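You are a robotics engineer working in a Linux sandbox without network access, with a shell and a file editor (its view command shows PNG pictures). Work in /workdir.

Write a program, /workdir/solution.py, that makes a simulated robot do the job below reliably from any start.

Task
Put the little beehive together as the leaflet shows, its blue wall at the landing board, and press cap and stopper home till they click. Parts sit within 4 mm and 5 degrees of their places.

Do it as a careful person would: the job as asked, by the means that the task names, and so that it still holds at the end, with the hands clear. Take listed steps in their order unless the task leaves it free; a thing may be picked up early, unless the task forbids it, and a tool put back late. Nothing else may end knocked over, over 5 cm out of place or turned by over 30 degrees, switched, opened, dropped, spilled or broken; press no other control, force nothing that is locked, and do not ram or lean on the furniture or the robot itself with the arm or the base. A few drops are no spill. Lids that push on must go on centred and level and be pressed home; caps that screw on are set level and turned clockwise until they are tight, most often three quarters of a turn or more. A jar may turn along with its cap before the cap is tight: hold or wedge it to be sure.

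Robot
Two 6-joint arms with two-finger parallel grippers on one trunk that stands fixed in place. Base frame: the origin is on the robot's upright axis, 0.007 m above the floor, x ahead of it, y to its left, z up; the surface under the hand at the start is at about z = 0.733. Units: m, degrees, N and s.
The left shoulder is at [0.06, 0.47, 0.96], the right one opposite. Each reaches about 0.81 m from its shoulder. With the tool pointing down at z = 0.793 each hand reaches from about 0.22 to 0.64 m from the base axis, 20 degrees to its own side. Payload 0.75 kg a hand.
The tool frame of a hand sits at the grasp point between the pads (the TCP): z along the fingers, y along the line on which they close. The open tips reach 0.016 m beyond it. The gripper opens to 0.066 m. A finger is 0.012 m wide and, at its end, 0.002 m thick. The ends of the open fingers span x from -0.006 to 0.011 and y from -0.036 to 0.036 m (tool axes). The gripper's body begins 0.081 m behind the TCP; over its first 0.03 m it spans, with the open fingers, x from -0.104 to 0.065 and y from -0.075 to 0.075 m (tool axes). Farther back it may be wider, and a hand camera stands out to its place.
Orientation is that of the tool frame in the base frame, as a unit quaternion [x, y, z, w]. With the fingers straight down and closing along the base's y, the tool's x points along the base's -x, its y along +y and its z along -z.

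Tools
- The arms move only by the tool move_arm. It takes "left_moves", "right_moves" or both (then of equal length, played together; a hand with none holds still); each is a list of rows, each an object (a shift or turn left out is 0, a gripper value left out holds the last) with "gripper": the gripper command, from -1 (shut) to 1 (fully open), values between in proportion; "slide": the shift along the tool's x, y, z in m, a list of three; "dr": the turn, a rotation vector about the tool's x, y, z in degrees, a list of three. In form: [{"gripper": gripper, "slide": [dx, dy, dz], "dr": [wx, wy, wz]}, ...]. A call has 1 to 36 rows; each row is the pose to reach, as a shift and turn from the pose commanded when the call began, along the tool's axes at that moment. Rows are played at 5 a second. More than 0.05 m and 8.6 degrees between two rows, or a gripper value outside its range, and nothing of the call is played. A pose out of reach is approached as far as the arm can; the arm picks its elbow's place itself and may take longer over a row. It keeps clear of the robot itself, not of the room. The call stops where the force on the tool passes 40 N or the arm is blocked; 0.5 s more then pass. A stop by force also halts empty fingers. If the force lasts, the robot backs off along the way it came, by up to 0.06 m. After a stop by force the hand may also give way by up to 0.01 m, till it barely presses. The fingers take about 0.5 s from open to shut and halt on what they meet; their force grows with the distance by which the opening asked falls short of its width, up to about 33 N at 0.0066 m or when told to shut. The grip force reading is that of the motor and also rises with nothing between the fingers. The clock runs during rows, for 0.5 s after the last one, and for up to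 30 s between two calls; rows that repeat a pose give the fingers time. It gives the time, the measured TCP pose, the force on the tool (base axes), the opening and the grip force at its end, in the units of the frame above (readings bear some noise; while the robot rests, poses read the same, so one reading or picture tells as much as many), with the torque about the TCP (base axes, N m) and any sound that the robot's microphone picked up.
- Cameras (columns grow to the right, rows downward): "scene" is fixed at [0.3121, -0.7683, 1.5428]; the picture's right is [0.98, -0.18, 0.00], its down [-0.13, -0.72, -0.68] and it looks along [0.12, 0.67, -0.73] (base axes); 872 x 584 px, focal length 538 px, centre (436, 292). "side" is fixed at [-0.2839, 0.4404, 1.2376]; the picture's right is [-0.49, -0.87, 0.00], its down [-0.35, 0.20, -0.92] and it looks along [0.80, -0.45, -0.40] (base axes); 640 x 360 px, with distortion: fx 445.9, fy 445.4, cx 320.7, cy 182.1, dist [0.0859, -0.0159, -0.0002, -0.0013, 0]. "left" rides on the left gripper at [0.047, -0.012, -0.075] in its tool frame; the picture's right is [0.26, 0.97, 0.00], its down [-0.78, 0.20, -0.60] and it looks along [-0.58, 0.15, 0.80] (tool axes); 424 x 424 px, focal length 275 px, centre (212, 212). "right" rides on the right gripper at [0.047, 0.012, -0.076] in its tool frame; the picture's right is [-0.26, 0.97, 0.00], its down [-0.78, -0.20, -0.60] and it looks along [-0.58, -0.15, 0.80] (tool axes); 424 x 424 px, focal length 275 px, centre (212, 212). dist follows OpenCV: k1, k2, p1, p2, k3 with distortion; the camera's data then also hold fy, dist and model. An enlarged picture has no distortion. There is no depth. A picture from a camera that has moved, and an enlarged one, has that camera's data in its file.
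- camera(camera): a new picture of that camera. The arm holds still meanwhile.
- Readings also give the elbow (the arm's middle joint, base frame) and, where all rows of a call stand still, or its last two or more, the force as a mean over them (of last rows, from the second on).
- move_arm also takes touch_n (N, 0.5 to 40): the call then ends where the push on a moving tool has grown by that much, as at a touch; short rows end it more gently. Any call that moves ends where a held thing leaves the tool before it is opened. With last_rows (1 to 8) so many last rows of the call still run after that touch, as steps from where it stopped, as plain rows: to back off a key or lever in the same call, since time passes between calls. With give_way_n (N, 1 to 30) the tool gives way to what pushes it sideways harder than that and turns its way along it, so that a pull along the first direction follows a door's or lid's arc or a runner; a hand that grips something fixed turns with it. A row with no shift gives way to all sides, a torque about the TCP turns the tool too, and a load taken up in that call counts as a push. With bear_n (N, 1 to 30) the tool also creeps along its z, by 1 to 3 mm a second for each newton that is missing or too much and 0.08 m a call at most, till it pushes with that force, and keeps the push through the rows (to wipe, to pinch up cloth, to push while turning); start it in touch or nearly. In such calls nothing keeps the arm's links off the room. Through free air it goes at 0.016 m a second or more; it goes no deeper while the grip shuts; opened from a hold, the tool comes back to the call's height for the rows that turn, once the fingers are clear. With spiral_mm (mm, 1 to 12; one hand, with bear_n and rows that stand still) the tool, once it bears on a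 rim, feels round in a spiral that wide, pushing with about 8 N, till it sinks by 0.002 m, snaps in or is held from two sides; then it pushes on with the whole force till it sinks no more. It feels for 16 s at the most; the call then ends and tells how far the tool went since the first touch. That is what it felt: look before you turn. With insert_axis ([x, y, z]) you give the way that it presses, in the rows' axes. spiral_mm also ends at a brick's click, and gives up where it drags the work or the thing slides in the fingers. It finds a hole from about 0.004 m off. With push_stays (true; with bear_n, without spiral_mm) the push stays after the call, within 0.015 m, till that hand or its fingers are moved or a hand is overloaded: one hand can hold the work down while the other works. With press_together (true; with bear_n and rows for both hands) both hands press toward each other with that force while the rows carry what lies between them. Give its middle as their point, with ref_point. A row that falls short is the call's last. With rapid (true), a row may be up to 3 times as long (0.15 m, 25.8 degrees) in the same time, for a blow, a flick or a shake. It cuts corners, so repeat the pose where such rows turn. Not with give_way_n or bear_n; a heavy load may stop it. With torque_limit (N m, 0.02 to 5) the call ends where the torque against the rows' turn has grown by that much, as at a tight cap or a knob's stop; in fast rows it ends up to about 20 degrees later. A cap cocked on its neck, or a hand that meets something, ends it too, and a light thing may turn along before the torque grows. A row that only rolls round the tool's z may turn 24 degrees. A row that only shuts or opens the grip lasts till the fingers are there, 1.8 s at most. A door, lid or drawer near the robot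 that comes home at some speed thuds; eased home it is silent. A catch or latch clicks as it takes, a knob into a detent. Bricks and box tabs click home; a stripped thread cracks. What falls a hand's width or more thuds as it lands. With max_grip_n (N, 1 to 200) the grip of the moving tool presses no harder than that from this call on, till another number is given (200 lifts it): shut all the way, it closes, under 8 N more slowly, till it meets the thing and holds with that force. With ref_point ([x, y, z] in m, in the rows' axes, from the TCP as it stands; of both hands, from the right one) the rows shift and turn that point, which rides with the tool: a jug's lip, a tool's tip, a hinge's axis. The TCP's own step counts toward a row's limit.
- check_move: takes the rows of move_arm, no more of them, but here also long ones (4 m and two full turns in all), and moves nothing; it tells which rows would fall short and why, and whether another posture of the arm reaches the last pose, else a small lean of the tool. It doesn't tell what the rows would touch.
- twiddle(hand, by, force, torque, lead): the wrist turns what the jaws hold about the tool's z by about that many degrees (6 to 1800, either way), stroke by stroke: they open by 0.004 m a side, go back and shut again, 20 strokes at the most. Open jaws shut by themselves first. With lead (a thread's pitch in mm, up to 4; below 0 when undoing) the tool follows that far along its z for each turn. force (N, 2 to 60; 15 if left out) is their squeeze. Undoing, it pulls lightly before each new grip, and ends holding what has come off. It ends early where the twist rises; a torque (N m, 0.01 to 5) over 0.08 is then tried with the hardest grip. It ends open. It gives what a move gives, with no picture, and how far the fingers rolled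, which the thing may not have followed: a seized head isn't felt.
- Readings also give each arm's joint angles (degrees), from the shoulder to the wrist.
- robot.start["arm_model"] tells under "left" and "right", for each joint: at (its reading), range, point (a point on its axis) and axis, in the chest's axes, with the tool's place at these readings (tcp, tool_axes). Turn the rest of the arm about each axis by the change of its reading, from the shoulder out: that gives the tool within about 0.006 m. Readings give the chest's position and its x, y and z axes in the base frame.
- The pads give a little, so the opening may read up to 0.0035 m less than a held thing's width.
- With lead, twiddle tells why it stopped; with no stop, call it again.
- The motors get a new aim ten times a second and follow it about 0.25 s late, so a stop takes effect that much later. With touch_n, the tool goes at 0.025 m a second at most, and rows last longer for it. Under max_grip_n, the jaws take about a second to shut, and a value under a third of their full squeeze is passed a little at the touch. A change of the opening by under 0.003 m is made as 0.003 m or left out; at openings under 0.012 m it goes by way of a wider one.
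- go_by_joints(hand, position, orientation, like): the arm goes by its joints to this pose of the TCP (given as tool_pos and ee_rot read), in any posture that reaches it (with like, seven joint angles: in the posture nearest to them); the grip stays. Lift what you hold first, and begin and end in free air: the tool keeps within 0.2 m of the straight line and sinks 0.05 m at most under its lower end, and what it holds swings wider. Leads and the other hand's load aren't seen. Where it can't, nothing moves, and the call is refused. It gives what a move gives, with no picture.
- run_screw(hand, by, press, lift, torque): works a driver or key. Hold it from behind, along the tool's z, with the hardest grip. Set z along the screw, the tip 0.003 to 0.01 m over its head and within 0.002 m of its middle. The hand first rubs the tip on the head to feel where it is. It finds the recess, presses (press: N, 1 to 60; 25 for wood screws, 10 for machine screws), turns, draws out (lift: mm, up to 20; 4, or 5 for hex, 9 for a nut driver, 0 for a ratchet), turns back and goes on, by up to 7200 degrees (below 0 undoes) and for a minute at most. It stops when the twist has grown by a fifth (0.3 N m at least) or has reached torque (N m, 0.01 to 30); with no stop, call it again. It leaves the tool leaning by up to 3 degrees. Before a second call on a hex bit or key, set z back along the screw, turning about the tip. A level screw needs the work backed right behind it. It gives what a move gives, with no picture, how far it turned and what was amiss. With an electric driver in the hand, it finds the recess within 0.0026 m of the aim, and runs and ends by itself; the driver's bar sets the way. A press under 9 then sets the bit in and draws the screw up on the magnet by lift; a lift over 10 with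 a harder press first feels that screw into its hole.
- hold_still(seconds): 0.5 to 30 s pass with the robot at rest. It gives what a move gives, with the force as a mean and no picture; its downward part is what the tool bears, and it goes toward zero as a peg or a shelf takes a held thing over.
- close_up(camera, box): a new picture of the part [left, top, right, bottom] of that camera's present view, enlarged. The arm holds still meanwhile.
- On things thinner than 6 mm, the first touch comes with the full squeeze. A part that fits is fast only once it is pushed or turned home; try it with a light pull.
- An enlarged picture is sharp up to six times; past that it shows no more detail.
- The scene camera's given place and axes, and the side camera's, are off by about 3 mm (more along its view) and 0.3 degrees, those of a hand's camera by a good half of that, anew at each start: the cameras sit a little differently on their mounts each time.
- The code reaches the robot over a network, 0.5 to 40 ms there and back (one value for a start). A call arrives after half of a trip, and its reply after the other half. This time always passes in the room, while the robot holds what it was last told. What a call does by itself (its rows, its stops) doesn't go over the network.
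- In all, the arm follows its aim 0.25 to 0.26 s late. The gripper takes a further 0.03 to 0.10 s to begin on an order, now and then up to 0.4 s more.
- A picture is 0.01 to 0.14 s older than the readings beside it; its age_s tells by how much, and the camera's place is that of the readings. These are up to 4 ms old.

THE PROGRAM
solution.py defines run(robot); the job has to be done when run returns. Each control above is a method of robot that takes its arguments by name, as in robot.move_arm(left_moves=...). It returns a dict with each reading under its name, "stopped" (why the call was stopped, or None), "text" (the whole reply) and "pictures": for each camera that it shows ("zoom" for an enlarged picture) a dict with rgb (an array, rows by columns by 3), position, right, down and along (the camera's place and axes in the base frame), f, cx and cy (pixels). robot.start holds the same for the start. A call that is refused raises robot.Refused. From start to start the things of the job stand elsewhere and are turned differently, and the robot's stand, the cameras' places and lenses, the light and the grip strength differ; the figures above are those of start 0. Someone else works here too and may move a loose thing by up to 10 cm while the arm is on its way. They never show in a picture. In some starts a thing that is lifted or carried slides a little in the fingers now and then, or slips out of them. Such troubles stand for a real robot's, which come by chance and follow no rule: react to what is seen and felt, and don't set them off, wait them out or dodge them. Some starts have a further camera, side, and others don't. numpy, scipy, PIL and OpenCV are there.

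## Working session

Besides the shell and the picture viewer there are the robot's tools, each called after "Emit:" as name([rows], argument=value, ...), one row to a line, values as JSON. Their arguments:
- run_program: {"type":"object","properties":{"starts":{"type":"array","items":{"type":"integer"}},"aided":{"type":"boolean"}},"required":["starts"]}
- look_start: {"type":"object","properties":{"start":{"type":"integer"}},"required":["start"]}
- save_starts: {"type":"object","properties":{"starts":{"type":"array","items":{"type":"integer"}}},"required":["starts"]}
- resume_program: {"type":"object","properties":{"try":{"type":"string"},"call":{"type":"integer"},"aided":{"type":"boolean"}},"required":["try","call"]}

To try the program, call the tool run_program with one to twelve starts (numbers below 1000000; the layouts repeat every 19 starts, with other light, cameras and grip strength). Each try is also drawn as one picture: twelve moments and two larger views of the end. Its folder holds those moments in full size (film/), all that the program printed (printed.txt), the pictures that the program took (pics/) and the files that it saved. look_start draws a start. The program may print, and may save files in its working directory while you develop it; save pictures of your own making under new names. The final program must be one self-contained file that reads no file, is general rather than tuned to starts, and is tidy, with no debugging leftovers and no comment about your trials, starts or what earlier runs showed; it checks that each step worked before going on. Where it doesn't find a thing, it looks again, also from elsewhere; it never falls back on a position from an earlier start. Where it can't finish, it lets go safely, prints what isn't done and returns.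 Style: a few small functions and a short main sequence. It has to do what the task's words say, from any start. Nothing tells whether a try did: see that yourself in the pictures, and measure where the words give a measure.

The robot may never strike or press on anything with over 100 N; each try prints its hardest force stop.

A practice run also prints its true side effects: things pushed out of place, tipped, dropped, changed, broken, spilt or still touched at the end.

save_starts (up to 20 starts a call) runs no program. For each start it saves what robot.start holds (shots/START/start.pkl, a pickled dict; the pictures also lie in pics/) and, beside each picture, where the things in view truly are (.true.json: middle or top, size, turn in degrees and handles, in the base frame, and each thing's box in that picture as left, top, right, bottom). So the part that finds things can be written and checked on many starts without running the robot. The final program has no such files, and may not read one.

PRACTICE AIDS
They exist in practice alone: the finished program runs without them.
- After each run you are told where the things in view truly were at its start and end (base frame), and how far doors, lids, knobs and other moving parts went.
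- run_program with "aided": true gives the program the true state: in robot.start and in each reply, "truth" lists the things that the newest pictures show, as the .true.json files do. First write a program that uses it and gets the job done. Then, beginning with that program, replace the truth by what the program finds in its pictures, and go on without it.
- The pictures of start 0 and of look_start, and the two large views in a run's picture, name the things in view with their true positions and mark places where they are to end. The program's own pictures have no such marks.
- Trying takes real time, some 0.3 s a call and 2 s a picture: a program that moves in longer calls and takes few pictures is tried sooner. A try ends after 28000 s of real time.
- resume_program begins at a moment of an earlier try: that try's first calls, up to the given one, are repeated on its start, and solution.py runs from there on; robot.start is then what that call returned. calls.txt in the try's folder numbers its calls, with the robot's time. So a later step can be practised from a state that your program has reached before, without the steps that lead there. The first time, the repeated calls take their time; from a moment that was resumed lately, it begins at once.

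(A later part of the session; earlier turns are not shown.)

```bash
cd /workdir && cat src/d_kinematics.py src/e_arm.py
```

```text
# ---------------------------------------------------------------- kinematics

UPPER_ARM, FOREARM, HAND_LENGTH, CRANK = 0.3059, 0.3, 0.1998, 11.31 * DEG
LIMITS = np.array([[-175, -104, 11.31, -175, -105, -175], [175, 70, 178, 175, 126, 175]]) * DEG
STIFFNESS = np.array([150, 265, 230, 45, 50, 15])  # N m per radian


def about(axis, angles):
    """A stack of rotations about one axis."""
    i, j = {"y": (2, 0), "z": (0, 1)}[axis]
    R = np.broadcast_to(np.eye(3), np.shape(angles) + (3, 3)).copy()
    R[..., i, i] = R[..., j, j] = np.cos(angles)
    R[..., j, i] = np.sin(angles)
    R[..., i, j] = -R[..., j, i]
    return R


def forward(shoulder, q):
    """Tool poses, elbows and wrists for a stack of joint angles."""
    q = np.moveaxis(np.asarray(q), -1, 0)
    waist = about("z", q[0])
    elbow = shoulder + UPPER_ARM * (waist @ about("y", q[1] + CRANK))[..., 2]
    forearm = waist @ about("y", q[1] + q[2])
    wrist = elbow + FOREARM * forearm[..., 2]
    T = np.broadcast_to(np.eye(4), q.shape[1:] + (4, 4)).copy()
    T[..., :3, :3] = forearm @ about("z", q[3]) @ about("y", q[4]) @ about("z", q[5])
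    T[..., :3, 3] = wrist + HAND_LENGTH * T[..., :3, 2]
    return T, elbow, wrist


def backward(shoulder, T):
    """Joint angles, elbow up, for a stack of tool poses; an elbow at its limit means out of reach."""
    w = T[..., :3, 3] - HAND_LENGTH * T[..., :3, 2] - shoulder
    span = (w * w).sum(-1)
    bend = np.arccos(np.clip((span - UPPER_ARM ** 2 - FOREARM ** 2) / (2 * UPPER_ARM * FOREARM), -1, 1))
    q0 = np.arctan2(w[..., 1], w[..., 0])
    q1 = (np.arctan2(np.hypot(w[..., 0], w[..., 1]), w[..., 2]) - CRANK
          - np.arctan2(FOREARM * np.sin(bend), UPPER_ARM + FOREARM * np.cos(bend)))
    R = np.swapaxes(about("z", q0) @ about("y", q1 + bend + CRANK), -1, -2) @ T[..., :3, :3]
    return np.stack([q0, q1, bend + CRANK, np.arctan2(R[..., 1, 2], R[..., 0, 2]),
                     np.arccos(np.clip(R[..., 2, 2], -1, 1)), np.arctan2(R[..., 2, 1], -R[..., 2, 0])], -1)


def jacobian(shoulder, q):
    T = forward(shoulder, np.vstack([q, q + 1e-5 * np.eye(6)]))[0]
    return np.array([offset(T[0], moved) for moved in T[1:]]).T / 1e-5


def strain(q):
    """How awkward postures are; infinite for those that the arm cannot or should not take."""
    d = q / DEG
    allowed = (((q > LIMITS[0] + 3 * DEG) & (q < LIMITS[1] - 3 * DEG)).all(-1) & (d[..., 2] > 29)
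               & (d[..., 2] < 162) & (d[..., 4] > 15) & (np.abs(d[..., 3]) < 135) & (np.abs(d[..., 0]) < 110))
    cost = ((np.maximum(55 - d[..., 2], 0) / 20) ** 2 + (np.maximum(35 - d[..., 4], 0) / 15) ** 2
            + (np.maximum(d[..., 1] - 60, 0) / 6) ** 2 + (np.maximum(d[..., 4] - 112, 0) / 8) ** 2
            + (np.maximum(np.abs(d[..., 5]) - 155, 0) / 12) ** 2 + (d[..., 3] / 200) ** 2 + (d[..., 5] / 400) ** 2)
    return np.where(allowed, cost, np.inf)


# ---------------------------------------------------------------- the robot's own shape (millimetres)

def finger_tip(sign, half_gap, paint):
    sections = ((16.5, (-1.9, 8.0), (0, 1.3)), (-27.5, (-17.6, 16.8), (4.3, 21.1)))
    return Solid([(x, sign * (half_gap + y), z) for z, xs, ys in sections for x in xs for y in ys], paint)


def finger_root(sign, half_gap):
    sections = ((-27, (-18, 17), (4, 21.5)), (-45, (-24, 28), (5, 25)), (-72, (-20, 22), (5, 25)))
    return Solid([(x, sign * (half_gap + y), z) for z, xs, ys in sections for x in xs for y in ys], "robot")


OPEN_FINGERS = Shape([part for s in (-1, 1) for part in (finger_tip(s, 33, "black"), finger_root(s, 33))])
FINGERS = {s: Shape([finger_tip(s, 0, "robot"), finger_root(s, 0)]) for s in (-1, 1)}
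PALM = Shape([box(18, 76, (-100, -73), "robot"), box((-38, 22), 40, (-225, -100), "robot"),
              box((18, 65), 22, (-95, -70), "robot"), box((-114, -38), 25, (-135, -90), "robot")])
LINK = Shape([box(30, 30, (-30, 330), "robot")])
PINCH = np.array([3.0, 0.0, 15.0])
FINGER_BALLS = np.array([(x, y, z, r) for z, r, y, xs in (
    (15, 1.5, 0.9, (-0.5, 6.5)), (10, 2, 2.4, (-2, 7)), (4, 3, 4.1, (-3.5, 2, 7.5)), (-3, 4, 6, (-5, 1.5, 8)),
    (-11, 6, 8.2, (-6, 1, 8)), (-21, 8, 11, (-8, 8)), (-33, 11, 13.5, (-10, 10)), (-47, 13, 15, (-14, 0, 16)),
    (-64, 14, 15, (-9, 9))) for x in xs])
PALM_BALLS = np.array([(0, y, -87, 24) for y in range(-63, 64, 21)] + [
    (32, 0, -86, 22), (52, -11, -82, 18), (52, 11, -82, 18), (-10, 0, -120, 42), (-8, 0, -160, 48), (0, 0, -200, 52),
    (-55, 0, -118, 24), (-82, -8, -114, 27), (-82, 8, -114, 27), (-97, -8, -108, 26), (-97, 8, -108, 26)])


def hand_balls(gap):
    """Balls (x, y, z, radius) that cover the hand, in the tool frame, for one finger gap or for each of many."""
    finger = FINGER_BALLS + np.multiply.outer(gap, [[0, 0.5, 0, 0]])
    palm = np.broadcast_to(PALM_BALLS, np.shape(gap) + PALM_BALLS.shape)
    return np.concatenate([finger, finger * [1, -1, 1, 1], palm], -2) * MM


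def placed(T, balls):
    """Balls carried to each of a stack of poses."""
    centres = balls[..., :3] @ np.swapaxes(T[..., :3, :3], -1, -2) + T[..., None, :3, 3]
    return np.concatenate([centres, np.broadcast_to(balls[..., 3:], centres.shape[:-1] + (1,))], -1)


def arm_balls(shoulder, q, hand):
    """Balls that cover the whole arm, for a stack of postures."""
    T, elbow, wrist = forward(shoulder, q)
    share = np.linspace(0, 0.85, 6)[:, None]
    links = np.concatenate([elbow[:, None] + share * (end - elbow)[:, None] for end in (wrist, shoulder)], 1)
    return np.concatenate([placed(T, hand), np.concatenate([links, np.full_like(links[..., :1], 0.045)], -1)], 1)


def room(balls, bodies, enough=0.05):
    """For each set of balls, the least distance to the bodies."""
    flat = balls.reshape(-1, 4).T.copy()
    least = np.full(flat.shape[1], enough)
    for body in bodies:
        shape = body.shape
        local = body.T[:3, :3].T @ (flat[:3] - body.middle[:, None])
        near = np.nonzero((np.abs(local) - (shape.high - shape.middle)[:, None]).max(0) < flat[3] + enough)[0]
        local, radius, best = local.take(near, 1), flat[3, near], least[near]
        for middle, half in shape.blocks if len(near) else ():
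            d = np.abs(local - (middle - shape.middle)[:, None]) - half[:, None]
            best = np.minimum(best, np.sqrt((np.maximum(d, 0) ** 2).sum(0)) + np.minimum(d.max(0), 0) - radius)
        least[near] = best
    return least.reshape(balls.shape[:-1]).min(-1)


def room_between(a, b):
    """The least distance between sets of balls."""
    p, q = a[..., :3], b[..., :3]
    square = (p * p).sum(-1)[..., :, None] + (q * q).sum(-1)[..., None, :] - 2 * p @ np.swapaxes(q, -1, -2)
    return (np.sqrt(np.abs(square)) - a[..., :, None, 3] - b[..., None, :, 3]).min((-1, -2))
# ---------------------------------------------------------------- one arm

class Friction:
    """A joint rests anywhere in a band about its command; this keeps track of the bands' middles and half widths."""

    HALF = np.array([0.1, 0.8, 0.3, 0.2, 0.2, 0.2]) * DEG
    DRIFT = np.array([[0.08, 0.3, 0.25, 0.15, 0.2, 0.1], [0.01, 0.12, 0.04, 0.02, 0.02, 0.02]]).T * DEG

    def __init__(self):
        self.bands = np.c_[np.zeros(6), self.HALF]
        self.covariance = np.eye(2) * np.c_[np.full(6, DEG), self.HALF / 2][:, None] ** 2

    def lag(self, sense):
        """How far the joints trail their commands, when they turn forward (1), back (-1) or are to rest (0)."""
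        return self.bands[:, 0] - sense * self.bands[:, 1]

    def learn(self, sense, lag, went):
        self.covariance += np.eye(2) * self.DRIFT[:, None] ** 2 * (0.02 + np.abs(went[:5]).max() / (30 * DEG))
        stuck = sense * went < 0.06 * DEG
        miss = lag - self.lag(sense) - stuck * sense * self.HALF / 8
        for j in np.nonzero(sense)[0]:
            row = np.array([1, -sense[j]])
            gain = self.covariance[j] @ row / (row @ self.covariance[j] @ row + (0.08 * DEG) ** 2)
            self.bands[j] += gain * miss[j]
            self.covariance[j] -= np.outer(gain, row @ self.covariance[j]) * (not stuck[j])
        self.bands[:, 1] = np.clip(self.bands[:, 1], 0, 2.5 * self.HALF)


class Arm:
    """Moves one hand to true poses, allowing for joint friction and for the errors of the readings."""

    LOCAL = np.r_[[0.6 * MM] * 3, [0.2 * DEG] * 3] ** 2
    PRIOR = np.r_[np.array([0.5, 0.8, 0.8, 1.5, 1.5, 1.2, 0.4, 0.4, 0.4, 0.4, 0.7, 0.3, 0.3, 0.3, 0.15, 0.15]) * DEG,
                  [8 * MM] * 3, [0.6 * MM] * 3] ** 2

    def __init__(self, robot, side):
        start = robot.start
        self.robot, self.side = robot, side
        self.origin = start["chest position"] + np.array(start["arm_model"][side]["point"][1]) @ start["chest axes"]
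        self.errors, self.covariance = np.zeros(28), np.diag(np.r_[self.LOCAL, self.PRIOR])
        self.friction = Friction()
        self.held, self.hold = None, None  # the part in the hand, and the tool's pose in that part's frame
        self.clicked = False
        self.note(start)
        self.aim = self.read
        view = View(start["pictures"][side])
        fit([view], [Body("fingers", OPEN_FINGERS, self.read)], [Play([view], spread(2, 0.2))], limits=(18, 9, 4), spacing=3)
        self.view, self.mount = view, inv(self.read) @ view.T

    @property
    def shoulder(self):
        return self.origin + self.errors[22:25]

    @property
    def lens(self):
        self.view.T = self.T @ self.mount
        return self.view

    def note(self, reply):
        self.read = pose(reply[self.side + "_tool_pos"], Rotation.from_quat(reply[self.side + "_ee_rot"]).as_matrix())
        self.q = backward(self.origin, self.read)
        self.gap = reply[self.side + "_finger_gap"] / MM
        self.force = np.array(reply[self.side + "_wrist_force"])
        self.T, self.moved = nudged(self.read, self.effects(self.q) @ self.errors), True
        if self.held:
            self.held.T = self.T @ inv(self.hold)

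    def effects(self, q):
        """How each kind of error moves the tool: a local one, joint zeros and gains, base and tool."""
        T, J = forward(self.shoulder, q)[0], jacobian(self.shoulder, q)
        lean = np.vstack([np.cross(np.eye(3), T[:3, 3] - self.shoulder).T, np.eye(3)])
        tool = np.kron(np.eye(2), T[:3, :3])
        return np.hstack([np.eye(6), J, J * (q - [0, 0.5, 1.2, 0, 1.2, 0]), lean[:, :2], tool[:, 3:5],
                          np.eye(6)[:, :3], tool[:, :3]])

    def play(self, riders):
        """The play of the hand's pose, for the views and bodies that ride on it."""
        self.covariance[:6, :6] += np.diag(self.LOCAL) / 2
        A = self.effects(self.q)
        return Play(riders, np.linalg.cholesky(A @ self.covariance @ A.T), self.T[:3, 3])

    def learn(self, play):
        """Takes in where the pictures have put that play."""
        A, before = self.effects(self.q), play.basis @ play.basis.T
        gain = self.covariance @ A.T @ inv(before)
        self.errors += gain @ (offset(self.read, nudged(self.T, play.basis @ play.amount)) - A @ self.errors)
        self.covariance -= gain @ (before - play.doubt) @ gain.T
        self.T, self.moved = nudged(self.read, A @ self.errors), False

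    def joints_for(self, T):
        """The joint readings at which the hand truly has this pose."""
        q = backward(self.shoulder, T)
        for _ in range(2):
            q = backward(self.origin, nudged(T, -self.effects(q) @ self.errors))
        return q

    def send(self, aims, gap=None):
        """Plays commanded poses and sets the finger gap near their end."""
        for done in range(0, len(aims), 36):
            chunk = np.array(aims[done:done + 36])
            rows = [{"slide": D[:3, 3].tolist(), "dr": (rotvec(D[:3, :3]) / DEG).tolist()} for D in inv(self.aim) @ chunk]
            if gap is not None and done + 36 >= len(aims):
                rows[-3:][0]["gripper"] = float(np.clip(gap / 33 - 1, -1, 1))
            reply = self.robot.move_arm(**{self.side + "_moves": rows})
            self.note(reply)
            self.aim = self.read if reply["stopped"] else chunk[-1]
            self.clicked |= "snap" in reply["text"] or "click" in reply["text"]
            if reply["stopped"]:
                raise Trouble(reply["stopped"])

    def follow(self, postures, gap=None, free=True):
        """Goes through joint postures, each joint led by the lag that its friction causes."""
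        before, mark, sense, aims = self.q, self.q, np.zeros(6), [self.aim]
        for q in postures:
            moves = np.abs(q - mark) > 0.01 * DEG
            sense, mark = np.where(moves, np.sign(q - mark), sense), np.where(moves, q, mark)
            ordered = np.clip(q - self.friction.lag(sense), LIMITS[0] + DEG, LIMITS[1])
            aims += line(aims[-1], forward(self.origin, ordered)[0], 48, 8.3)
        if apart(*aims[-2:])[0] < 2:  # the motors pass over so small a step unless the hand rolls as well
            aims.insert(-1, aims[-1] @ turn("z", -0.55 * (sense[5] or 1)))
        self.send(aims[1:], gap)
        keep = np.exp(-np.abs(self.q - before).max() / (40 * DEG))
        self.errors[:6] *= keep
        self.covariance[:6] *= keep
        self.covariance[:, :6] *= keep
        self.covariance[:6, :6] += np.diag(self.LOCAL) * (1 - keep ** 2)
        if free:
            self.friction.learn(sense, self.q - ordered, self.q - before)

    def glide(self, T, step=15, gap=None, free=True):
        """Moves in a straight line, by so many millimetres a row."""
        self.follow([self.joints_for(P) for P in line(self.T, T, step, 5)], gap, free)

    def settle(self, T, points, slack, tries=12, free=True):
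        """Creeps up on a pose till these points of the tool frame lie within the slack (mm, base axes)."""
        slack, goal = np.broadcast_to(slack, 3) * MM, apply(T, points)
        for attempt in range(tries + 1):
            now = apply(self.T, points)
            miss = (goal - now) / slack
            if np.linalg.norm(miss, axis=1).max() < 1 + 0.08 * attempt or attempt == tries:
                break
            J = jacobian(self.shoulder, self.q)
            rows = np.vstack([(J[:3] + np.cross(J[3:].T, p - self.T[:3, 3]).T) / slack[:, None] for p in now])
            rows = np.vstack([rows / np.sqrt(len(now)), J[3:] / (0.6 * DEG)])
            want = np.r_[miss.ravel() / np.sqrt(len(now)), offset(self.T, T)[3:] / (0.6 * DEG)]
            self.follow([self.q + self.fewest_joints(rows, want)], free=free)
        return np.linalg.norm(miss, axis=1).max()

    def fewest_joints(self, rows, want):
        """The joint step that best meets rows @ step = want, given that each joint that moves scatters."""
        best, scatter = (np.inf, None), (rows ** 2).sum(0) * (0.05 * DEG) ** 2
        for used in map(np.array, list(itertools.product((False, True), repeat=6))[1:]):
            A, step = rows[:, used], np.zeros(6)
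            step[used] = np.linalg.solve(A.T @ A + np.eye(used.sum()) / (6 * DEG) ** 2, A.T @ want)
            cost = ((rows @ step - want) ** 2).sum() + scatter[used].sum()
            best = min(best, (cost, step), key=first)
        return best[1]

    def grip(self, gap):
        self.send([self.aim] * 2, gap)

    def bodies(self):
        """The arm as solids that hide things from the cameras."""
        _, elbow, wrist = forward(self.shoulder, self.q)
        waist = about("z", self.q[0])
        return [*(Body("finger", FINGERS[s], self.T @ shift(y=s * self.gap / 2)) for s in (-1, 1)),
                Body("palm", PALM, self.T),
                Body("forearm", LINK, pose(elbow, waist @ about("y", self.q[1] + self.q[2]))),
                Body("upper arm", LINK, pose(self.shoulder, waist @ about("y", self.q[1] + CRANK)))]

    def balls(self, postures=None, gap=None):
        """Balls that cover the arm and its load."""
        hand = hand_balls(self.gap if gap is None else gap)
        if self.held:
            hand = np.vstack([hand, placed(inv(self.hold), self.held.shape.balls)])
        return arm_balls(self.shoulder, backward(self.shoulder, self.T[None]) if postures is None else postures, hand)
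```

```bash
cd /workdir && cat src/f_bench.py src/g_ways.py
```

```text
# ---------------------------------------------------------------- what stands where

TRUNK = Body("trunk", Shape([box((-220, 185), 625, (700, 835), "robot")]), np.eye(4))
TABLE = Shape([box((0, 1200), 1200, (-150, 0), "mat")])

CELL = 4 * MM
GROUND = np.moveaxis(np.mgrid[0:300, -250:250, 0:1][..., 0], 0, -1) * CELL


def cells(points):
    """The rows and columns of points on the map of the table."""
    index = np.rint((points[..., :2] - GROUND[0, 0, :2]) / CELL).astype(np.int32)
    return tuple(np.moveaxis(np.clip(index, 0, np.array(GROUND.shape[:2], np.int32) - 1), -1, 0))


def footprint(shape, poses):
    """A map of what the shape covers at any of these poses."""
    covered = np.zeros(GROUND.shape[:2], np.uint8)
    for T in poses:
        cv2.fillConvexPoly(covered, cv2.convexHull(np.column_stack(cells(apply(T, shape.corners))[::-1])), 1)
    return covered > 0


def distances(covered):
    """A map of the distance to the covered cells in millimetres, negative within them."""
    away = lambda area: cv2.distanceTransform(np.uint8(~area), cv2.DIST_L2, 5).clip(0, 999) * CELL / MM
    return away(covered) - away(~covered)


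def outline(shape, T):
    """Points of a shape's frame, as balls of no size, round what it covers of the table in this attitude."""
    points = apply(T, shape.corners)
    corners = points[cv2.convexHull(np.float32(points[:, :2]), returnPoints=False)[:, 0]]
    sides = [np.linspace(a, b, int(np.linalg.norm(b - a) / (15 * MM)) + 2)[1:] for a, b in zip(corners, np.roll(corners, 1, 0))]
    return np.float32(np.pad(apply(inv(T), np.vstack(sides)), ((0, 0), (0, 1))))


def astray(support):
    """Whether pictures that should show a body fail to."""
    share, count = support
    return count > 30 and share < 0.09


def racked(body):
    """Whether this is a wall in its rack, where it may lean either way."""
    return isinstance(body.base, Body) and body.base.name == "wall rack"


def leaning(wall, degrees):
    """The pose of a wall that leans so far in its pocket of the rack."""
    seat = min((wall.base.T @ T for _, T in STOCK["wall rack"]), key=lambda T: apart(T, wall.T)[0])
    return seat @ shift(z=7) @ turn("x", degrees) @ shift(z=-7)


def lean_of(wall):
    return rotvec((inv(leaning(wall, 0)) @ wall.T)[:3, :3])[0] / DEG


class Bench:
    """The robot, its cameras and all that is known of the things on the table."""

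    def __init__(self, robot):
        self.robot, self.side = robot, "scene"
        self.arms = [Arm(robot, "left"), Arm(robot, "right")]
        self.lens = View(robot.start["pictures"]["scene"])
        self.table = Body("table", TABLE, shift(z=742))
        self.bodies, self.lost, self.random = [], [], np.random.default_rng(0)
        self.mat, self.rim = np.zeros(GROUND.shape[:2], bool), np.zeros((1, 2), np.int32)

    def named(self, name):
        return [body for body in self.bodies if body.name == name]

    @property
    def floor(self):
        if not self.named("floor"):
            raise Trouble("the hive's floor is not to be seen")
        return self.named("floor")[0]

    def other(self, arm):
        return self.arms[arm is self.arms[0]]

    def resting(self, *left_out):
        return [body for body in self.bodies if body.base not in self.arms and body not in left_out]

    def loose(self):
        """The parts that lie by themselves on the table."""
        return [body for body in self.bodies if not body.base and body.name not in STANDS]

    def obstacles(self, *left_out):
        return [TRUNK, self.table, *self.resting(*left_out)]

    def group(self, base):
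        return [base, *(body for body in self.bodies if body.base is base)]

    def lose(self, body):
        """Forgets where a body is, with all that it bears."""
        body.base = None
        self.lost.append(self.group(body))
        self.bodies = [other for other in self.bodies if other not in self.lost[-1]]

    def shoot(self, owner, points=None):
        """A new picture by an arm's camera or by the fixed one, enlarged to the points if any are given."""
        lens = owner.lens
        if points is None:
            return View(self.robot.camera(camera=owner.side)["pictures"][owner.side], lens.T, self.limbs())
        pixels = np.clip(lens.project(points)[0], 0, lens.size)
        half = lens.size / 2 * np.clip(((np.ptp(pixels, axis=0) + 30) / lens.size).max(), 0.17, 0.95)
        middle = np.clip((pixels.min(0) + pixels.max(0)) / 2, half, lens.size - half)
        frame = [int(round(v)) for v in (*(middle - half), *(middle + half))]
        return View(self.robot.close_up(camera=owner.side, box=frame)["pictures"]["zoom"], lens.T, self.limbs())

    def leeway(self, body, scale=1.0):
        """The play of a body on what bears it."""
        if body.base in self.arms:
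            hand = body.base.T
            return Play([body], spread((2, 0.7, 2), (3, 3, 1), hand) * scale, apply(hand, PINCH * MM))
        if body.base:
            lean = 0.7 if body.base.name == "floor" else 2
            return Play([body], spread(0.7, (lean, lean, 0.7)) * scale, body.T[:3, 3])
        if body.T[2, 2] < 0.99:
            return Play([body], spread((2, 2, 1), 2) * scale, body.middle)
        return Play(self.group(body), spread((1.2, 1.2, 0.4 / np.sqrt(scale)), (0, 0, 0.06 / body.shape.radius)) * scale)

    def limbs(self):
        return [limb for arm in self.arms for limb in arm.bodies()]

    def glance(self, owner):
        """A wide view, its camera set right by the known things in it."""
        view = self.shoot(owner)
        if owner is not self:
            play = owner.play([view, *self.group(owner)[1:]])
            fit([view], self.resting(), [play], self.group(owner)[1:], (70, 36, 14, 6))
            owner.learn(play)
        return view

    def chart(self, view):
        """Notes where a view shows the bare mat."""
        pixels, depth = view.project(GROUND + self.table.T[:3, 3])
        bare = (view.paints(pixels)[..., 0] > 0.3) & view.shows(pixels) & (depth > 0.1)
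        self.mat |= cv2.medianBlur(np.uint8(bare), 7) > 0
        patches = cv2.findContours(np.uint8(self.mat), cv2.RETR_EXTERNAL, cv2.CHAIN_APPROX_SIMPLE)[0]
        self.rim = cv2.convexHull(max(patches, key=cv2.contourArea, default=self.rim))

    def mat_room(self):
        """A map of the distance to where the table ends, or to where something stands that is no part of the job."""
        reach = cv2.getStructuringElement(cv2.MORPH_ELLIPSE, (35, 35))
        return distances(cv2.morphologyEx(np.uint8(self.mat), cv2.MORPH_CLOSE, reach) == 0)

    def on_table(self, point):
        return cv2.pointPolygonTest(self.rim, np.float32(cells(point)[::-1]), True) * CELL > -35 * MM

    def cameras_on(self, points):
        """The cameras that have a free sight of some of these points."""
        points = np.vstack([points, (points + points.mean(0)) / 2, points.mean(0)])
        for owner in (*self.arms, self):
            pixels, depth = owner.lens.project(points)
            if (owner.lens.shows(pixels) & (depth < trace(owner.lens, pixels, self.limbs())[0])).mean() > 0.15:
                yield owner

    def refit(self, views, part, guesses, scale):
        """Fits a body from each of several guessed poses; keeps the best fit and gives its play."""
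        shown = [part, *(body for body in self.group(part)[1:] if not racked(body))]
        hidden, found = [body for body in self.bodies if body not in shown], []
        for T in guesses:
            move(self.group(part), T)
            play = self.leeway(part, scale)
            share, count = fit(views, shown, [play], hidden, (int(40 * scale), 30, 12))[part]
            found.append((share * count / (count + 20), part.T, play))
        _, T, play = max(found, key=first)
        move(self.group(part), T)
        return play

    def look(self, part, points=None, scale=1.0, guesses=()):
        """Sets hands and bodies right by new pictures, enlarged on the part or the points; gives their support."""
        points = part.corners if points is None else points
        hidden = lambda shown: [body for body in self.bodies if body not in shown]
        views, plays, still = [], {}, self.resting()
        for owner in self.cameras_on(points):
            new = [self.shoot(owner, points)]
            if owner is self:
                plays[owner] = Play(new, spread(2, 0.15), points.mean(0))
            else:
                new = [self.shoot(owner)] + new if owner.moved else new
                plays[owner] = owner.play(new + self.group(owner)[1:])
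            fit(new[:1], still, [plays[owner]], hidden(still), (16, 6))
            views += new
        if not views:
            return {body: (0.0, 0) for body in self.bodies}
        grounds = [self.leeway(body) for body in still if not body.base and body is not part]
        firm = [body for body in still if not racked(body)]
        fit(views, firm, grounds, hidden(firm), (8,), 9)
        own = self.refit(views, part, guesses or [part.T], scale)
        support = fit(views, self.bodies, [own, *plays.values(), *grounds], limits=(8,))
        for wall in filter(racked, still):
            if support[wall][0] < 0.28 and support[wall][1] > 60:
                self.refit(views, wall, [wall.T, *(leaning(wall, degrees) for degrees in (-8, 0, 8))], 1)
        support = fit(views, self.bodies, [own, *plays.values(), *grounds], limits=(5,))
        for arm in self.arms:
            if arm in plays:
                arm.learn(plays[arm])
            if arm.held:
                arm.hold = inv(arm.held.T) @ arm.T
        return support
# ---------------------------------------------------------------- ways through free air

def joint_way(arm, start, end):
    """Postures from one to another, a row apart, easing in and out."""
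    T = forward(arm.shoulder, np.linspace(start, end, 7))[0]
    rows = int(6 * max(max(mm / 28, degrees / 5.5) for mm, degrees in map(apart, T, T[1:]))) + 2
    share = np.cumsum(np.minimum(np.minimum(np.arange(rows), np.arange(rows)[::-1]) + 1, 3))
    return start + np.outer(share / share[-1], end - start)


def clearance(bench, arm, postures, gap=None, left_out=()):
    """The room that an arm and its load have at each posture."""
    balls = arm.balls(postures, gap)
    return np.minimum(room(balls, bench.obstacles(*left_out)), room_between(balls, bench.other(arm).balls()))


def detours(random):
    """Ways to leave a tool pose: up or back at first, then at random."""
    for up, back in ((0, 0), (50, 0), (0, 60), (120, 0), (80, 80), (-60, 0)):
        yield 0, lambda T: shift(z=up) @ T @ shift(z=-back)
    for _ in range(250):
        twist = spread(45, 14) @ random.normal(size=6) * random.uniform(0.2, 1.5)
        yield random.random(), lambda T: shift(z=25) @ nudged(T, twist) @ shift(z=-15)


def free_way(arm, start, end, clear, random):
    """Postures that link two others by clear stretches, grown from both ends."""
    outs, ins = [[start]], [[end]]
    for share, leave in detours(random):
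        for ways, opposite in ((outs, ins), (ins, outs)):
            way = ways[int(share * len(ways))]
            q = backward(arm.shoulder, leave(forward(arm.shoulder, way[-1])[0]))
            if not np.allclose(q, way[-1]):
                if not (np.isfinite(strain(q)) and clear(way[-1], q)):
                    continue
                ways.append(way := [*way, q])
            for rest in sorted(opposite, key=lambda other: np.abs(other[-1] - q).sum())[:4]:
                if clear(q, rest[-1]):
                    whole = way + rest[::-1] if ways is outs else rest + way[::-1]
                    for k in range(len(whole) - 2, 0, -1):
                        if clear(whole[k - 1], whole[k + 1]):
                            del whole[k]
                    return whole[1:]
    raise Trouble(f"the {arm.side} arm has no free way")


def travel(bench, arm, T, gap=None):
    """Takes a hand to a pose by a way that keeps clear of everything."""
    start, end = backward(arm.shoulder, np.array([arm.T, T]))
    at_ends = np.r_[clearance(bench, arm, start[None]), clearance(bench, arm, end[None])]

    def clear(a, b):
        postures = np.linspace(a, b, 2 * len(joint_way(arm, a, b)))
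        gone = np.linalg.norm(forward(arm.shoulder, postures)[0][:, None, :3, 3] - [arm.T[:3, 3], T[:3, 3]], axis=2)
        return (clearance(bench, arm, postures) > np.minimum((at_ends - 3 * MM + 0.06 * gone).min(1), 22 * MM)).all()

    stations = [arm.q, *(arm.joints_for(forward(arm.shoulder, q)[0]) for q in free_way(arm, start, end, clear, bench.random))]
    arm.follow(np.vstack([joint_way(arm, a, b) for a, b in zip(stations, stations[1:])]), gap)


def park(bench, arm):
    """Folds an arm out of the way, its camera facing the middle of the table; a load stays over the table."""
    posture = np.array([-22, 12, 72, 0, 85, 0] if arm.held else [-66 * np.sign(arm.shoulder[1]), -25, 115, 0, 72, 0]) * DEG
    if np.abs(arm.q - posture).max() > 10 * DEG:
        travel(bench, arm, forward(arm.shoulder, posture)[0])
```

```bash
cd /workdir && cat src/i_grasps.py
```

```text
# ---------------------------------------------------------------- choosing grasps

LIFT, HOVER = 24, 12
HAND_OVER_COST = 3.0
CLOSING = {"x": [turn("z", 90)], "y": [np.eye(4)], "z": [turn("x", 90)], "round": [turn("z", a) for a in range(0, 180, 30)]}


class Grasps:
    """All the ways to pinch a shape: tool poses in its frame, with the widths between the fingers."""

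    def __init__(self, shape, pinches):
        options = [(shift(*point) @ axes, turn("y", tilt) @ turn("z", flip) @ shift(*-PINCH), width)
                   for axis, width, points in pinches for point in points for axes in CLOSING[axis]
                   for tilt in range(0, 360, 15) for flip in (0, 180) if axis != "round" or 90 <= tilt <= 270]
        at, tool, width = map(np.array, zip(*options))
        self.model = Body("model", shape, np.eye(4))
        free = self.fits(at @ tool, width)
        self.at, self.tool, self.width = at[free], tool[free], width[free]
        self.T = self.at @ self.tool

    def fits(self, tools, widths):
        return room(placed(tools, hand_balls(widths + 4)), [self.model]) > 0.4 * MM

    def askew(self, degrees):
        """The same grasps with the fingers leaning against the faces that they pinch."""
        tools = self.tool.copy()
        tools[:, 1, 3] -= 6 * MM * tools[:, 2, 2] * np.sin(degrees * DEG)
        return self.at @ turn("x", degrees) @ tools

    @functools.cache
    def spans(self, degrees):
        """The widths that leaning fingers have to get round; infinite where they would reach too deep."""
        spans = np.full(len(self.T), np.inf)
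        for extra in range(15, -1, -3):
            spans = np.where(self.fits(self.askew(degrees), self.width + extra), self.width + extra, spans)
        return spans

    def beside(self, hold, width):
        """The cost of each grasp as a second one, while another hand has this hold."""
        coarse = np.r_[0, 1, 5, 8, 11, 13:22, 22, 23, 27, 30, 33, 35:len(hand_balls(0))]
        if not hasattr(self, "balls"):
            self.balls = placed(self.T, hand_balls(self.width + 12)[:, coarse]).astype(np.float32)
        gap = room_between(placed(hold, hand_balls(width + 12)[coarse]).astype(np.float32), self.balls) / MM
        facing = np.maximum(-self.T[:, :3, 2] @ hold[:3, 2], 0)
        return np.where(gap > 6, (np.maximum(18 - gap, 0) / 9) ** 2 + 2 * facing ** 2, np.inf)

    def pairs(self):
        return np.array([self.beside(T, width) for T, width in zip(self.T, self.width)])


@functools.cache
def grasps_of(name):
    return Grasps(SHAPES[name], PINCHES[name])


def twist_cost(part, holds, tools):
    """How hard its weight twists a part between the fingers."""
    lever = (inv(holds) @ np.r_[part.shape.centre, 1])[..., :3] - PINCH * MM
    torque = np.cross(lever, tools[..., 2, :3]) * HEFT.get(part.name, 0.15)
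    return ((torque / [0.12, 0.05, 0.12]) ** 2).sum(-1)


def miss_cost(part):
    """The cost of each grasp for being like one that has failed on this part."""
    holds = grasps_of(part.name).T
    return sum(5 * np.exp(-(((holds - miss) * [1.5, 1.5, 1.5, 40]) ** 2).sum((1, 2))) for miss in part.misses)


def nearness_cost(balls, bodies):
    """The cost of each set of balls for coming near the bodies."""
    spare = room(balls * [1, 1, 1, 1.1], bodies, 8 * MM) / MM
    return np.where(spare > -1.5, ((8 - spare) / 4.5) ** 2, np.inf)


def tightness(bench, arm, part, tools, gaps):
    """The cost of stacks of tool poses (way point, grasp): for strain, and for coming near other things."""
    q = backward(arm.shoulder, tools)
    cost = strain(q).max(0) + np.where(np.ptp(q, axis=0).max(1) < 80 * DEG, 0, np.inf)
    k = np.nonzero(np.isfinite(cost))[0]
    if len(k):
        hands = hand_balls(gaps[k])
        balls = np.array([arm_balls(arm.shoulder, postures[k], hands) for postures in q])
        cost[k] += nearness_cost(balls, bench.obstacles(part)).max(0)
    return cost


def leans(part):
    """By how much the fingers may lean against the faces that they pinch, each with its cost."""
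    if racked(part):  # a wall that is cocked in its pocket would lift the rack along
        return [(degrees, (degrees / 10) ** 2) for degrees in sorted(range(-21, 22, 3), key=abs) if abs(lean_of(part) + degrees) < 10.5]
    most = 35 if part.name in ("wall rack", "roof") else 10
    return [(degrees, (degrees / 8) ** 2) for degrees in sorted(range(-most, most + 1, 5), key=abs)]


def pick_costs(bench, arm, part, lift=LIFT, options=None):
    """For each grasp the cost of taking the part with it, and by how much the fingers have to lean."""
    grasps = grasps_of(part.name)
    cost, lean = np.full(len(grasps.T), np.inf), np.zeros(len(grasps.T))
    for degrees, price in options or leans(part):
        k = np.nonzero((cost > price + 2) & (grasps.spans(degrees) < 60))[0]
        tools = part.T @ grasps.askew(degrees)[k]
        way = np.array([tools, tools @ shift(z=-20), tools @ shift(z=-50), shift(z=lift) @ tools])
        new = tightness(bench, arm, part, way, grasps.spans(degrees)[k] + 8) + price
        new += twist_cost(part, grasps.T[k], tools) * (lift > 0) + 0.5 * (1 + tools[:, 2, 2])
        lean[k], cost[k] = np.where(new < cost[k], degrees, lean[k]), np.minimum(new, cost[k])
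    return cost + miss_cost(part), lean


def least_pick_cost(bench, part):
    return min(pick_costs(bench, arm, part)[0].min() for arm in bench.arms)


def slant_cost(part, holds, seat):
    """How ill these holds suit pushing the part straight down into its seat."""
    tools = seat @ holds
    aside = (tools @ np.r_[PINCH * MM, 1])[:, :2] - apply(seat, part.shape.middle)[:2]
    return 6 * (1 + tools[:, 2, 2]) + (aside ** 2).sum(1) / (25 * MM) ** 2 + twist_cost(part, holds, tools)


def place_costs(bench, arm, part, place, holds, widths):
    """For each hold the cost of setting the part in its place, and the best of the place's equal seats."""
    costs = []
    for seat in place.poses():
        tools = shift(z=place.drop) @ seat @ holds
        cost = slant_cost(part, holds, seat) * (1 if place.base else 0.2)
        k = np.nonzero(cost < 12)[0]
        rise = place.entry - place.drop
        way = np.array([tools, tools @ shift(z=-30), shift(z=rise / 2) @ tools, shift(z=rise + HOVER) @ tools,
                        shift(z=place.entry + HOVER) @ seat @ place.stand_off @ holds])
        cost[cost >= 12] = np.inf
        cost[k] += tightness(bench, arm, part, way[:, k], widths[k] + 5)
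        costs.append(cost)
    return np.min(costs, 0), np.argmin(costs, 0)


def onward_costs(bench, part, place, hand_overs):
    """For each arm and grasp the cost of getting the part to its place with at most so many hand-overs."""
    grasps = grasps_of(part.name)
    direct = {arm: place_costs(bench, arm, part, place, grasps.T, grasps.width)[0] for arm in bench.arms}
    costs = direct
    for _ in range(hand_overs):
        costs = {arm: np.minimum(direct[arm], HAND_OVER_COST + (grasps.pairs + costs[bench.other(arm)]).min(1))
                 for arm in bench.arms}
    return costs


@functools.cache
def meeting_poses():
    """Poses of a tool between the shoulders, high over the table."""
    return np.array([pose(position) @ turn("z", yaw) @ turn("y", 180 - tilt) @ turn("z", roll - yaw)
                     for position in grid((0.33, 0.42, 0.5), (-0.1, 0, 0.1), (0.98, 1.08)) for tilt in (0, 22, 45, 68, 90)
                     for yaw in range(0, 360, 30 if tilt else 360) for roll in range(0, 360, 30)])


def plan_meeting(bench, giver, onward):
    """The taker's best grasp for a hand-over, with the pose at which the giver holds the part out."""
    part, taker = giver.held, bench.other(giver)
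    grasps, best = grasps_of(part.name), (np.inf, None, None)
    giving = strain(backward(giver.shoulder, meeting_poses())) + twist_cost(part, giver.hold, meeting_poses())
    middles = meeting_poses() @ inv(giver.hold) @ np.r_[part.shape.middle, 1]
    giving += np.interp(bench.mat_room()[cells(middles)], (0, 80), (2.5, 0)) + 3 * np.maximum(middles[:, 2] - 0.9, 0)
    tools, giving = meeting_poses()[giving < 6], giving[giving < 6]
    costs = grasps.beside(giver.hold, giver.gap) + onward + miss_cost(part)
    for k in np.argsort(costs)[:40]:
        if costs[k] + 0.5 >= best[0]:
            break
        takes = tools @ inv(giver.hold) @ grasps.T[k]
        q = backward(taker.shoulder, np.array([takes, takes @ shift(z=-55)]))
        total = costs[k] + giving + strain(q).max(0) + twist_cost(part, grasps.T[k], takes)
        total += 0.3 * strain(backward(giver.shoulder, tools @ shift(z=-45))) + 99 * (np.ptp(q, axis=0).max(1) > 1)
        few = np.argsort(total)[:12]
        a = giver.balls(backward(giver.shoulder, tools[few]))
        b = taker.balls(q[0, few], grasps.width[k])
        free = (room(np.hstack([a, b]), bench.obstacles()) > 0.03) & (room_between(a[:, -12:], b[:, -12:]) > 0.03)
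        for j in few[free][:1]:
            best = min(best, (total[j], k, tools[j]), key=first)
    if best[0] > 90:
        raise Trouble(f"the {part.name} cannot be passed to the other hand")
    return best[1:]


class Place:
    """Where a part goes: one of several equal seats, on the hive's floor or on the table.

    Heights over the seat (mm): at entry the part reaches the hive, at mouth the fit gets close, at drop it is let go.
    """

    def __init__(self, name, seats, entry, mouth=0, drop=0, clicks=False):
        self.name, self.seats, self.entry, self.mouth, self.drop, self.clicks = name, seats, entry, mouth, drop, clicks
        slide = "slide" in name  # a slide comes down well clear of its wall, and then with its foot along it
        self.stand_off, self.lean = shift(y=-14 * slide), shift(y=0.6 * slide) @ turn("x", 1.5 * slide)
        self.base, self.part = None, None  # the floor that it is on, and the part that has been set in it
        corners = SHAPES[name].corners
        self.feet = corners[np.abs(corners[:, 2] / MM - (76.4 if name in ("feeder", "frame") else 0)) < 1]

    def poses(self):
        return [seat if self.base is None else self.base.T @ seat for seat in self.seats]

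    def holds(self, part):
        """Whether the part sits in one of the seats; a round one may be turned any way."""
        axes = slice(2 if len(self.seats) > 2 else 0, 3)
        return any(np.linalg.norm(apply(seat, part.shape.middle) - part.middle) < 3.6 * MM
                   and np.linalg.norm((seat - part.T)[:3, axes], axis=0).max() < 4.5 * DEG for seat in self.poses())


def ways(count, seat):
    return [seat @ turn("z", 360 * k / count) for k in range(count)]


FRONT, BACK = shift(0, -63, 30), shift(0, 63, 30) @ turn("z", 180)
LEAFLET = [
    Place("white wall", [BACK], 105, 105), Place("blue wall", [FRONT], 105, 105),
    *(Place("end wall", ways(2, shift(x, 0, 30) @ turn("z", 90)), 105, 105) for x in (-101, 101)),
    Place("yellow slide", [FRONT @ shift(y=-5.5)], 48, 48, drop=28),
    Place("green slide", [BACK @ shift(y=-5.5)], 55, 55, drop=35),
    Place("feeder", ways(2, shift(70, 0, 40.4)), 95, 18.6),
    Place("slab", ways(2, shift(70, 0, 43.4)), 82, 82, drop=18),
    *(Place("frame", ways(2, shift(x, 0, 40.4)), 95, 18.6) for x in (-70, 35, -35, 0)),
    Place("crown board", [shift(0, 0, 125.4)], 10, 10),
    Place("cage", ways(12, shift(-17.5, 0, 78.6)), 52, 52),
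    Place("stopper", ways(12, shift(70, 0, 125.4)), 4.7, 4.7, clicks=True),
    Place("cap", ways(12, shift(-17.5, 0, 141)), 8, 8, clicks=True),
    Place("roof", ways(2, shift(0, 0, 121)), 34, 14),
]
```

```bash
cd /workdir && cat src/j_handling.py src/l_main.py
```

```text
# ---------------------------------------------------------------- taking and passing on

def opening(bench, part, tool, width):
    """The finger gap that leaves the most room both inside and outside the fingers."""
    gaps = np.minimum(width + np.arange(5, 28, 2), 66)
    balls = placed(tool, hand_balls(gaps))
    outside, own = room(balls, bench.obstacles(part)) / MM, room(balls, [part] if part else []) / MM
    inside = (gaps - width) / 2 - 2 * (np.maximum.accumulate(own) - own)
    return gaps[np.argmax(np.minimum(outside + 1, inside) + gaps / 50)]


def confirm(bench, part, points=None, scale=1.0):
    """Looks at a part, and complains if it or a thing near it does not show where it should be."""
    support = bench.look(part, points, scale)
    near = [body for body in bench.resting(part)
            if not body.base and np.linalg.norm(body.middle - part.middle) < body.shape.radius + 0.15]
    for body in (part, *near):
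        if astray(support[body]) and astray(bench.look(body, scale=4)[body]):
            raise Trouble(f"the {body.name} is not where it was")


def locate(bench, part, guesses):
    """Finds out which of several guessed poses a part has."""
    bench.look(part, around(np.vstack([apply(T, part.shape.corners) for T in guesses]), 0), 3, guesses)
    confirm(bench, part, scale=2)


def pinch(bench, arm, part, k, lean=0):
    """Brings the open fingers round a part by one of its grasps, looking on the way, and shuts them."""
    grasps = grasps_of(part.name)
    grasp, width = grasps.askew(lean)[k], grasps.spans(lean)[k]
    gap = opening(bench, part, part.T @ grasp, width)
    part.misses.append(grasp)
    travel(bench, arm, part.T @ grasp @ shift(z=-50), gap)
    confirm(bench, part, scale=3)
    arm.glide(part.T @ grasp @ shift(z=-22))
    confirm(bench, part, around(apply(part.T @ grasp, PINCH * MM), 30))
    arm.settle(part.T @ grasp @ shift(z=-20), [PINCH * MM], (gap - width) / 4 + 0.5, 3)
    arm.glide(part.T @ grasp, 8, free=False)
    if arm.settle(part.T @ grasp, [PINCH * MM], 1.5, 2, free=False) > 4:
        raise Trouble(f"the fingers do not get round the {part.name}")
    arm.grip(0)
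    if not max(grasps.width[k] - 4, 0.8) < arm.gap < width + 3:
        arm.grip(gap)
        raise Trouble(f"the fingers missed the {part.name}")
    part.misses.pop()
    if racked(part) and lean:
        slant = lean_of(part) + lean
        part.T = leaning(part, np.clip(slant, -8, 8))
        arm.glide(part.T @ grasps.askew(slant - lean_of(part))[k], 4, free=False)


def seize(arm, part, k):
    """Notes that the part is now in the hand, with the pinched place squarely between the fingers."""
    at = grasps_of(part.name).at[k]
    A = inv(arm.T) @ part.T @ at
    swing = Rotation.align_vectors([(0, np.sign(A[1, 1]), 0)], [A[:3, 1]])[0].as_rotvec()
    arm.held, arm.hold, part.base = part, at @ inv(nudged(A, np.r_[0, -A[1, 3], 0, swing])), arm


def let_go(bench, arm, part):
    """Opens the fingers as far as there is room, and draws them back."""
    arm.held = None
    arm.grip(opening(bench, part, arm.T, arm.gap + 1))
    arm.glide(arm.T @ shift(z=-32), 10)


def lift_clear(bench, arm, least=LIFT):
    """Raises the hand by at least so much if it can, and on till its load is free of the things about it."""
    tools = np.array([shift(z=height) for height in range(0, 140, 12)]) @ arm.T
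    tools = tools[:max(np.isfinite(np.cumsum(strain(backward(arm.shoulder, tools)))).sum(), 3)]
    tools = tools[min(least // 12, len(tools) - 1):]
    spare = room(placed(tools @ inv(arm.hold), arm.held.shape.balls), bench.obstacles(), 20 * MM) if arm.held else 0
    if least or np.argmax(spare):
        arm.glide(tools[np.argmax(spare)], 6, free=False)


def take(bench, arm, part, k, lean):
    """Picks a part up with one of its grasps; if what it stood in comes along, it is put back."""
    pinch(bench, arm, part, k, lean)
    base, rest, low = part.base, part.T, arm.T
    seize(arm, part, k)
    lift_clear(bench, arm)
    if base and astray(bench.look(base)[base]):
        arm.glide(low, 4, free=False)
        part.base, part.T, part.misses = base, rest, [*part.misses, arm.hold]
        let_go(bench, arm, part)
        raise Trouble(f"the {part.name} sticks in the {base.name}")
    confirm(bench, part, scale=2)
    lift_clear(bench, arm, 0)


def hand_over(bench, giver, onward):
    """Passes a part to the other hand, which takes it by the grasp that is best for what follows."""
    part, taker = giver.held, bench.other(giver)
    k, meeting = plan_meeting(bench, giver, onward)
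    park(bench, taker)
    travel(bench, giver, meeting)
    pinch(bench, taker, part, k)
    seize(taker, part, k)
    let_go(bench, giver, part)
    park(bench, giver)
    return taker


def fetch(bench, part, place):
    """Gets a part into a hand that can set it in its place."""
    if part.base not in bench.arms:
        confirm(bench, part, scale=3)
        onward = onward_costs(bench, part, place, 2)
        picks = {arm: pick_costs(bench, arm, part) for arm in bench.arms}
        arm = min(bench.arms, key=lambda arm: (picks[arm][0] + onward[arm]).min())
        costs = picks[arm][0] + onward[arm]
        if not np.isfinite(costs.min()):
            raise Trouble(f"the {part.name} is out of reach")
        park(bench, bench.other(arm))
        take(bench, arm, part, costs.argmin(), picks[arm][1][costs.argmin()])
    for later in (1, 0, 0):
        arm = part.base
        onward = onward_costs(bench, part, place, later)[bench.other(arm)]
        direct = place_costs(bench, arm, part, place, arm.hold[None], np.array([arm.gap]))[0][0]
        if direct <= HAND_OVER_COST + 1 + (grasps_of(part.name).beside(arm.hold, arm.gap) + onward).min():
            break
        hand_over(bench, arm, onward)
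    return part.base


# ---------------------------------------------------------------- setting parts in

def put_down(bench, arm, place):
    """Sets the held part on the table."""
    part = arm.held
    seat = place.poses()[place_costs(bench, arm, part, place, arm.hold[None], np.array([arm.gap]))[1][0]]
    travel(bench, arm, shift(z=place.entry + HOVER) @ seat @ arm.hold)
    confirm(bench, part, scale=3)
    arm.glide(shift(z=-2) @ seat @ arm.hold, 5, free=False)
    part.base, part.T = None, seat
    let_go(bench, arm, part)
    confirm(bench, part, scale=3)


def bear_down(arm, limit):
    """Pushes straight down, ever harder, till there is a click or the force reaches the limit, and eases off again."""
    rest, ordered, J = arm.aim, backward(arm.origin, arm.aim), jacobian(arm.shoulder, arm.q)
    torque = -(J[:3] + np.cross(J[3:].T, arm.T[:3, :3] @ PINCH * MM).T)[2]
    for newtons in range(3, 48, 3):
        if arm.clicked or np.linalg.norm(arm.force) > limit:
            break
        arm.send(line(arm.aim, forward(arm.origin, ordered + newtons * torque / STIFFNESS)[0], 4, 2))
        log('press', newtons, arm.force, arm.T[:3, 3] * 1e3)
    arm.send(line(arm.aim, rest, 10, 4))


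def top_of(part):
    """The point of a part's surface straight over its middle."""
    column = np.r_[part.middle, 0] + np.outer(np.arange(60, -60, -0.25) * MM, (0, 0, 1, 0))
    return column[np.argmax(room(column[:, None], [part]) <= 0), :3]


def touch_top(bench, arm, part, attitude):
    """Sets the tips of the shut fingers on top of a part."""
    above = lambda height: shift(z=height) @ pose(top_of(part), attitude) @ shift(*-PINCH)
    travel(bench, arm, above(25))
    arm.grip(0)
    confirm(bench, part, scale=2)
    arm.settle(above(8), [PINCH * MM], 1.5, 4)
    arm.glide(above(0), 3, free=False)


class Insertion:
    """The way of a held part into the seat that suits the hand best."""

    def __init__(self, bench, arm, place):
        self.bench, self.arm, self.place, self.part = bench, arm, place, arm.held
        self.choice = place_costs(bench, arm, arm.held, place, arm.hold[None], np.array([arm.gap]))[1][0]

    @property
    def seat(self):
        return self.place.poses()[self.choice]

    def tool(self, height):
        return shift(z=height) @ self.seat @ self.place.lean @ self.arm.hold

    def feet(self):
        """How far the part's feet are from where they belong (mm)."""
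        return (apply(self.part.T, self.place.feet) - apply(self.seat, self.place.feet)) / MM

    def approach(self):
        travel(self.bench, self.arm, shift(z=self.place.entry + HOVER) @ self.seat @ self.place.stand_off @ self.arm.hold)
        confirm(self.bench, self.part, scale=3)
        if self.place.entry > self.place.mouth:
            self.arm.settle(self.tool(self.place.entry + 6), apply(inv(self.arm.hold), [(0, 0, 0)]), (1.5, 1.5, 5), 3)

    def enter(self):
        """Tries the mouth, aiming against each miss, till the part's feet are in."""
        arm, mouth, aim = self.arm, self.place.mouth, np.zeros(2)
        look = lambda: confirm(self.bench, self.part, around(apply(shift(z=mouth) @ self.seat, self.place.feet), 22))
        for attempt in range(8):
            aside = shift(*aim + self.bench.random.normal(size=2) * 0.2 * max(attempt - 2, 0))
            arm.glide(aside @ self.tool(mouth + 5), 10)
            look()
            arm.settle(aside @ self.tool(mouth + 3), apply(inv(arm.hold), self.place.feet), (0.7, 0.7, 2))
            arm.glide(aside @ self.tool(mouth - 8), 3, free=False)
            look()
            log('   mouth', offset(self.seat, self.part.T) * SC, self.feet()[:, 2].max() - mouth, aside[:2, 3] * 1e3)
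            if arm.clicked or self.feet()[:, 2].max() < mouth - 3.2 and np.abs(self.feet()[:, :2]).max() < 4:
                return
            aim = np.clip(0.6 * (aim - self.feet()[:, :2].mean(0)), -1.5, 1.5)
        raise Trouble(f"the {self.part.name} does not go in")

    def sink(self):
        """Lowers the part to its seat, or to where it may drop the rest of the way."""
        for beyond in (2, 6, 12):
            self.arm.glide(self.tool(self.place.drop - beyond), 8, free=False)
            confirm(self.bench, self.part)
            log('   down', offset(self.seat, self.part.T) * SC, self.arm.force)
            if self.arm.clicked or self.feet()[:, 2].mean() < 1.2 * self.place.drop + 3:
                break


def set_in(bench, arm, place):
    """Lowers the held part into its place, presses it home if it is one that clicks, and lets it go."""
    part, way = arm.held, Insertion(bench, arm, place)
    way.approach()
    way.enter()
    way.sink()
    if place.clicks:
        bear_down(arm, 27)
    part.base = place.base
    let_go(bench, arm, part)
    locate(bench, part, [way.seat, *line(way.seat, part.T, 12, 90)])
    if place.clicks and not arm.clicked:
        touch_top(bench, arm, part, arm.T[:3, :3])
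        bear_down(arm, 36)
        arm.glide(shift(z=30) @ arm.T)
    log('   SEATED', part.name, (inv(way.seat) @ part.T)[:3, 3] * 1e3, offset(way.seat, part.T)[3:] / DEG, arm.clicked)
    if not place.holds(part) or place.clicks and not arm.clicked:
        raise Trouble(f"the {part.name} does not sit right")
# ---------------------------------------------------------------- the job

def free_hand(bench, arm):
    """After a mishap: finds out whether a hand still has its part, and gets it clear of things."""
    part = arm.held
    if part:
        arm.grip(0)
        if arm.clicked:
            part.base = bench.floor
        if arm.gap > 0.8 and part.base is arm:
            lift_clear(bench, arm, 96)
            pivot = arm.T @ shift(*PINCH)
            return locate(bench, part, [pivot @ turn("y", swing) @ inv(pivot) @ part.T for swing in (0, -20, 20, -45, 45, -70, 70)])
        arm.held = None
        if part.base is arm:
            bench.lose(part)
    if clearance(bench, arm, backward(arm.shoulder, arm.T[None]))[0] < 15 * MM:
        let_go(bench, arm, part)
    if arm.T[2, 3] < bench.table.T[2, 3] + 0.18:
        lift_clear(bench, arm, 96)


def recover(bench):
    for arm in sorted(bench.arms, key=lambda arm: arm.held is not None):
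        free_hand(bench, arm)
    take_stock(bench)


def persist(bench, step, *arguments):
    """Does a step, and after each mishap sorts things out and tries it again; tells whether it got done."""
    for attempt in range(7):
        try:
            if attempt:
                recover(bench)
            step(bench, *arguments)
            return True
        except (Trouble, bench.robot.Refused) as trouble:
            print(trouble)
    return False


def empty_hands(bench, wanted=None):
    """Puts down what the hands hold, but for the wanted part."""
    for arm in bench.arms:
        if arm.held not in (None, wanted) and not set_aside(bench, arm.held, footprint(HIVE, [bench.floor.T]), bench.floor.T):
            raise Trouble(f"there is no room for the {arm.held.name}")


def fill(bench, place):
    """Gets a part of the right kind into a place of the hive."""
    spare = [part for part in bench.named(place.name) if all(part is not other.part for other in LEAFLET)]
    if not spare:
        raise Trouble(f"the {place.name} is not to be seen")
    place.base = bench.floor
    part = max(spare, key=lambda part: (part.base is place.base, part.base in bench.arms, not part.base, part.middle[0]))
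    if not place.holds(part) or place.clicks and not any(arm.clicked for arm in bench.arms):
        empty_hands(bench, part)
        bring_hive(bench, part, place)
        bring_part(bench, part)
        set_in(bench, fetch(bench, part, place), place)
    place.part, part.base = part, place.base
    for arm in bench.arms:
        arm.clicked = False


def stand_back(bench):
    for arm in bench.arms:
        park(bench, arm)


def run(robot):
    bench = Bench(robot)
    if persist(bench, survey):
        for place in LEAFLET:
            if not persist(bench, fill, place):
                break
    for step in (empty_hands, put_rack_back, stand_back):
        persist(bench, step)
    missing = [place.name for place in LEAFLET if not place.part]
    print("Not fitted: " + ", ".join(missing) if missing else "The hive is put together.")
```

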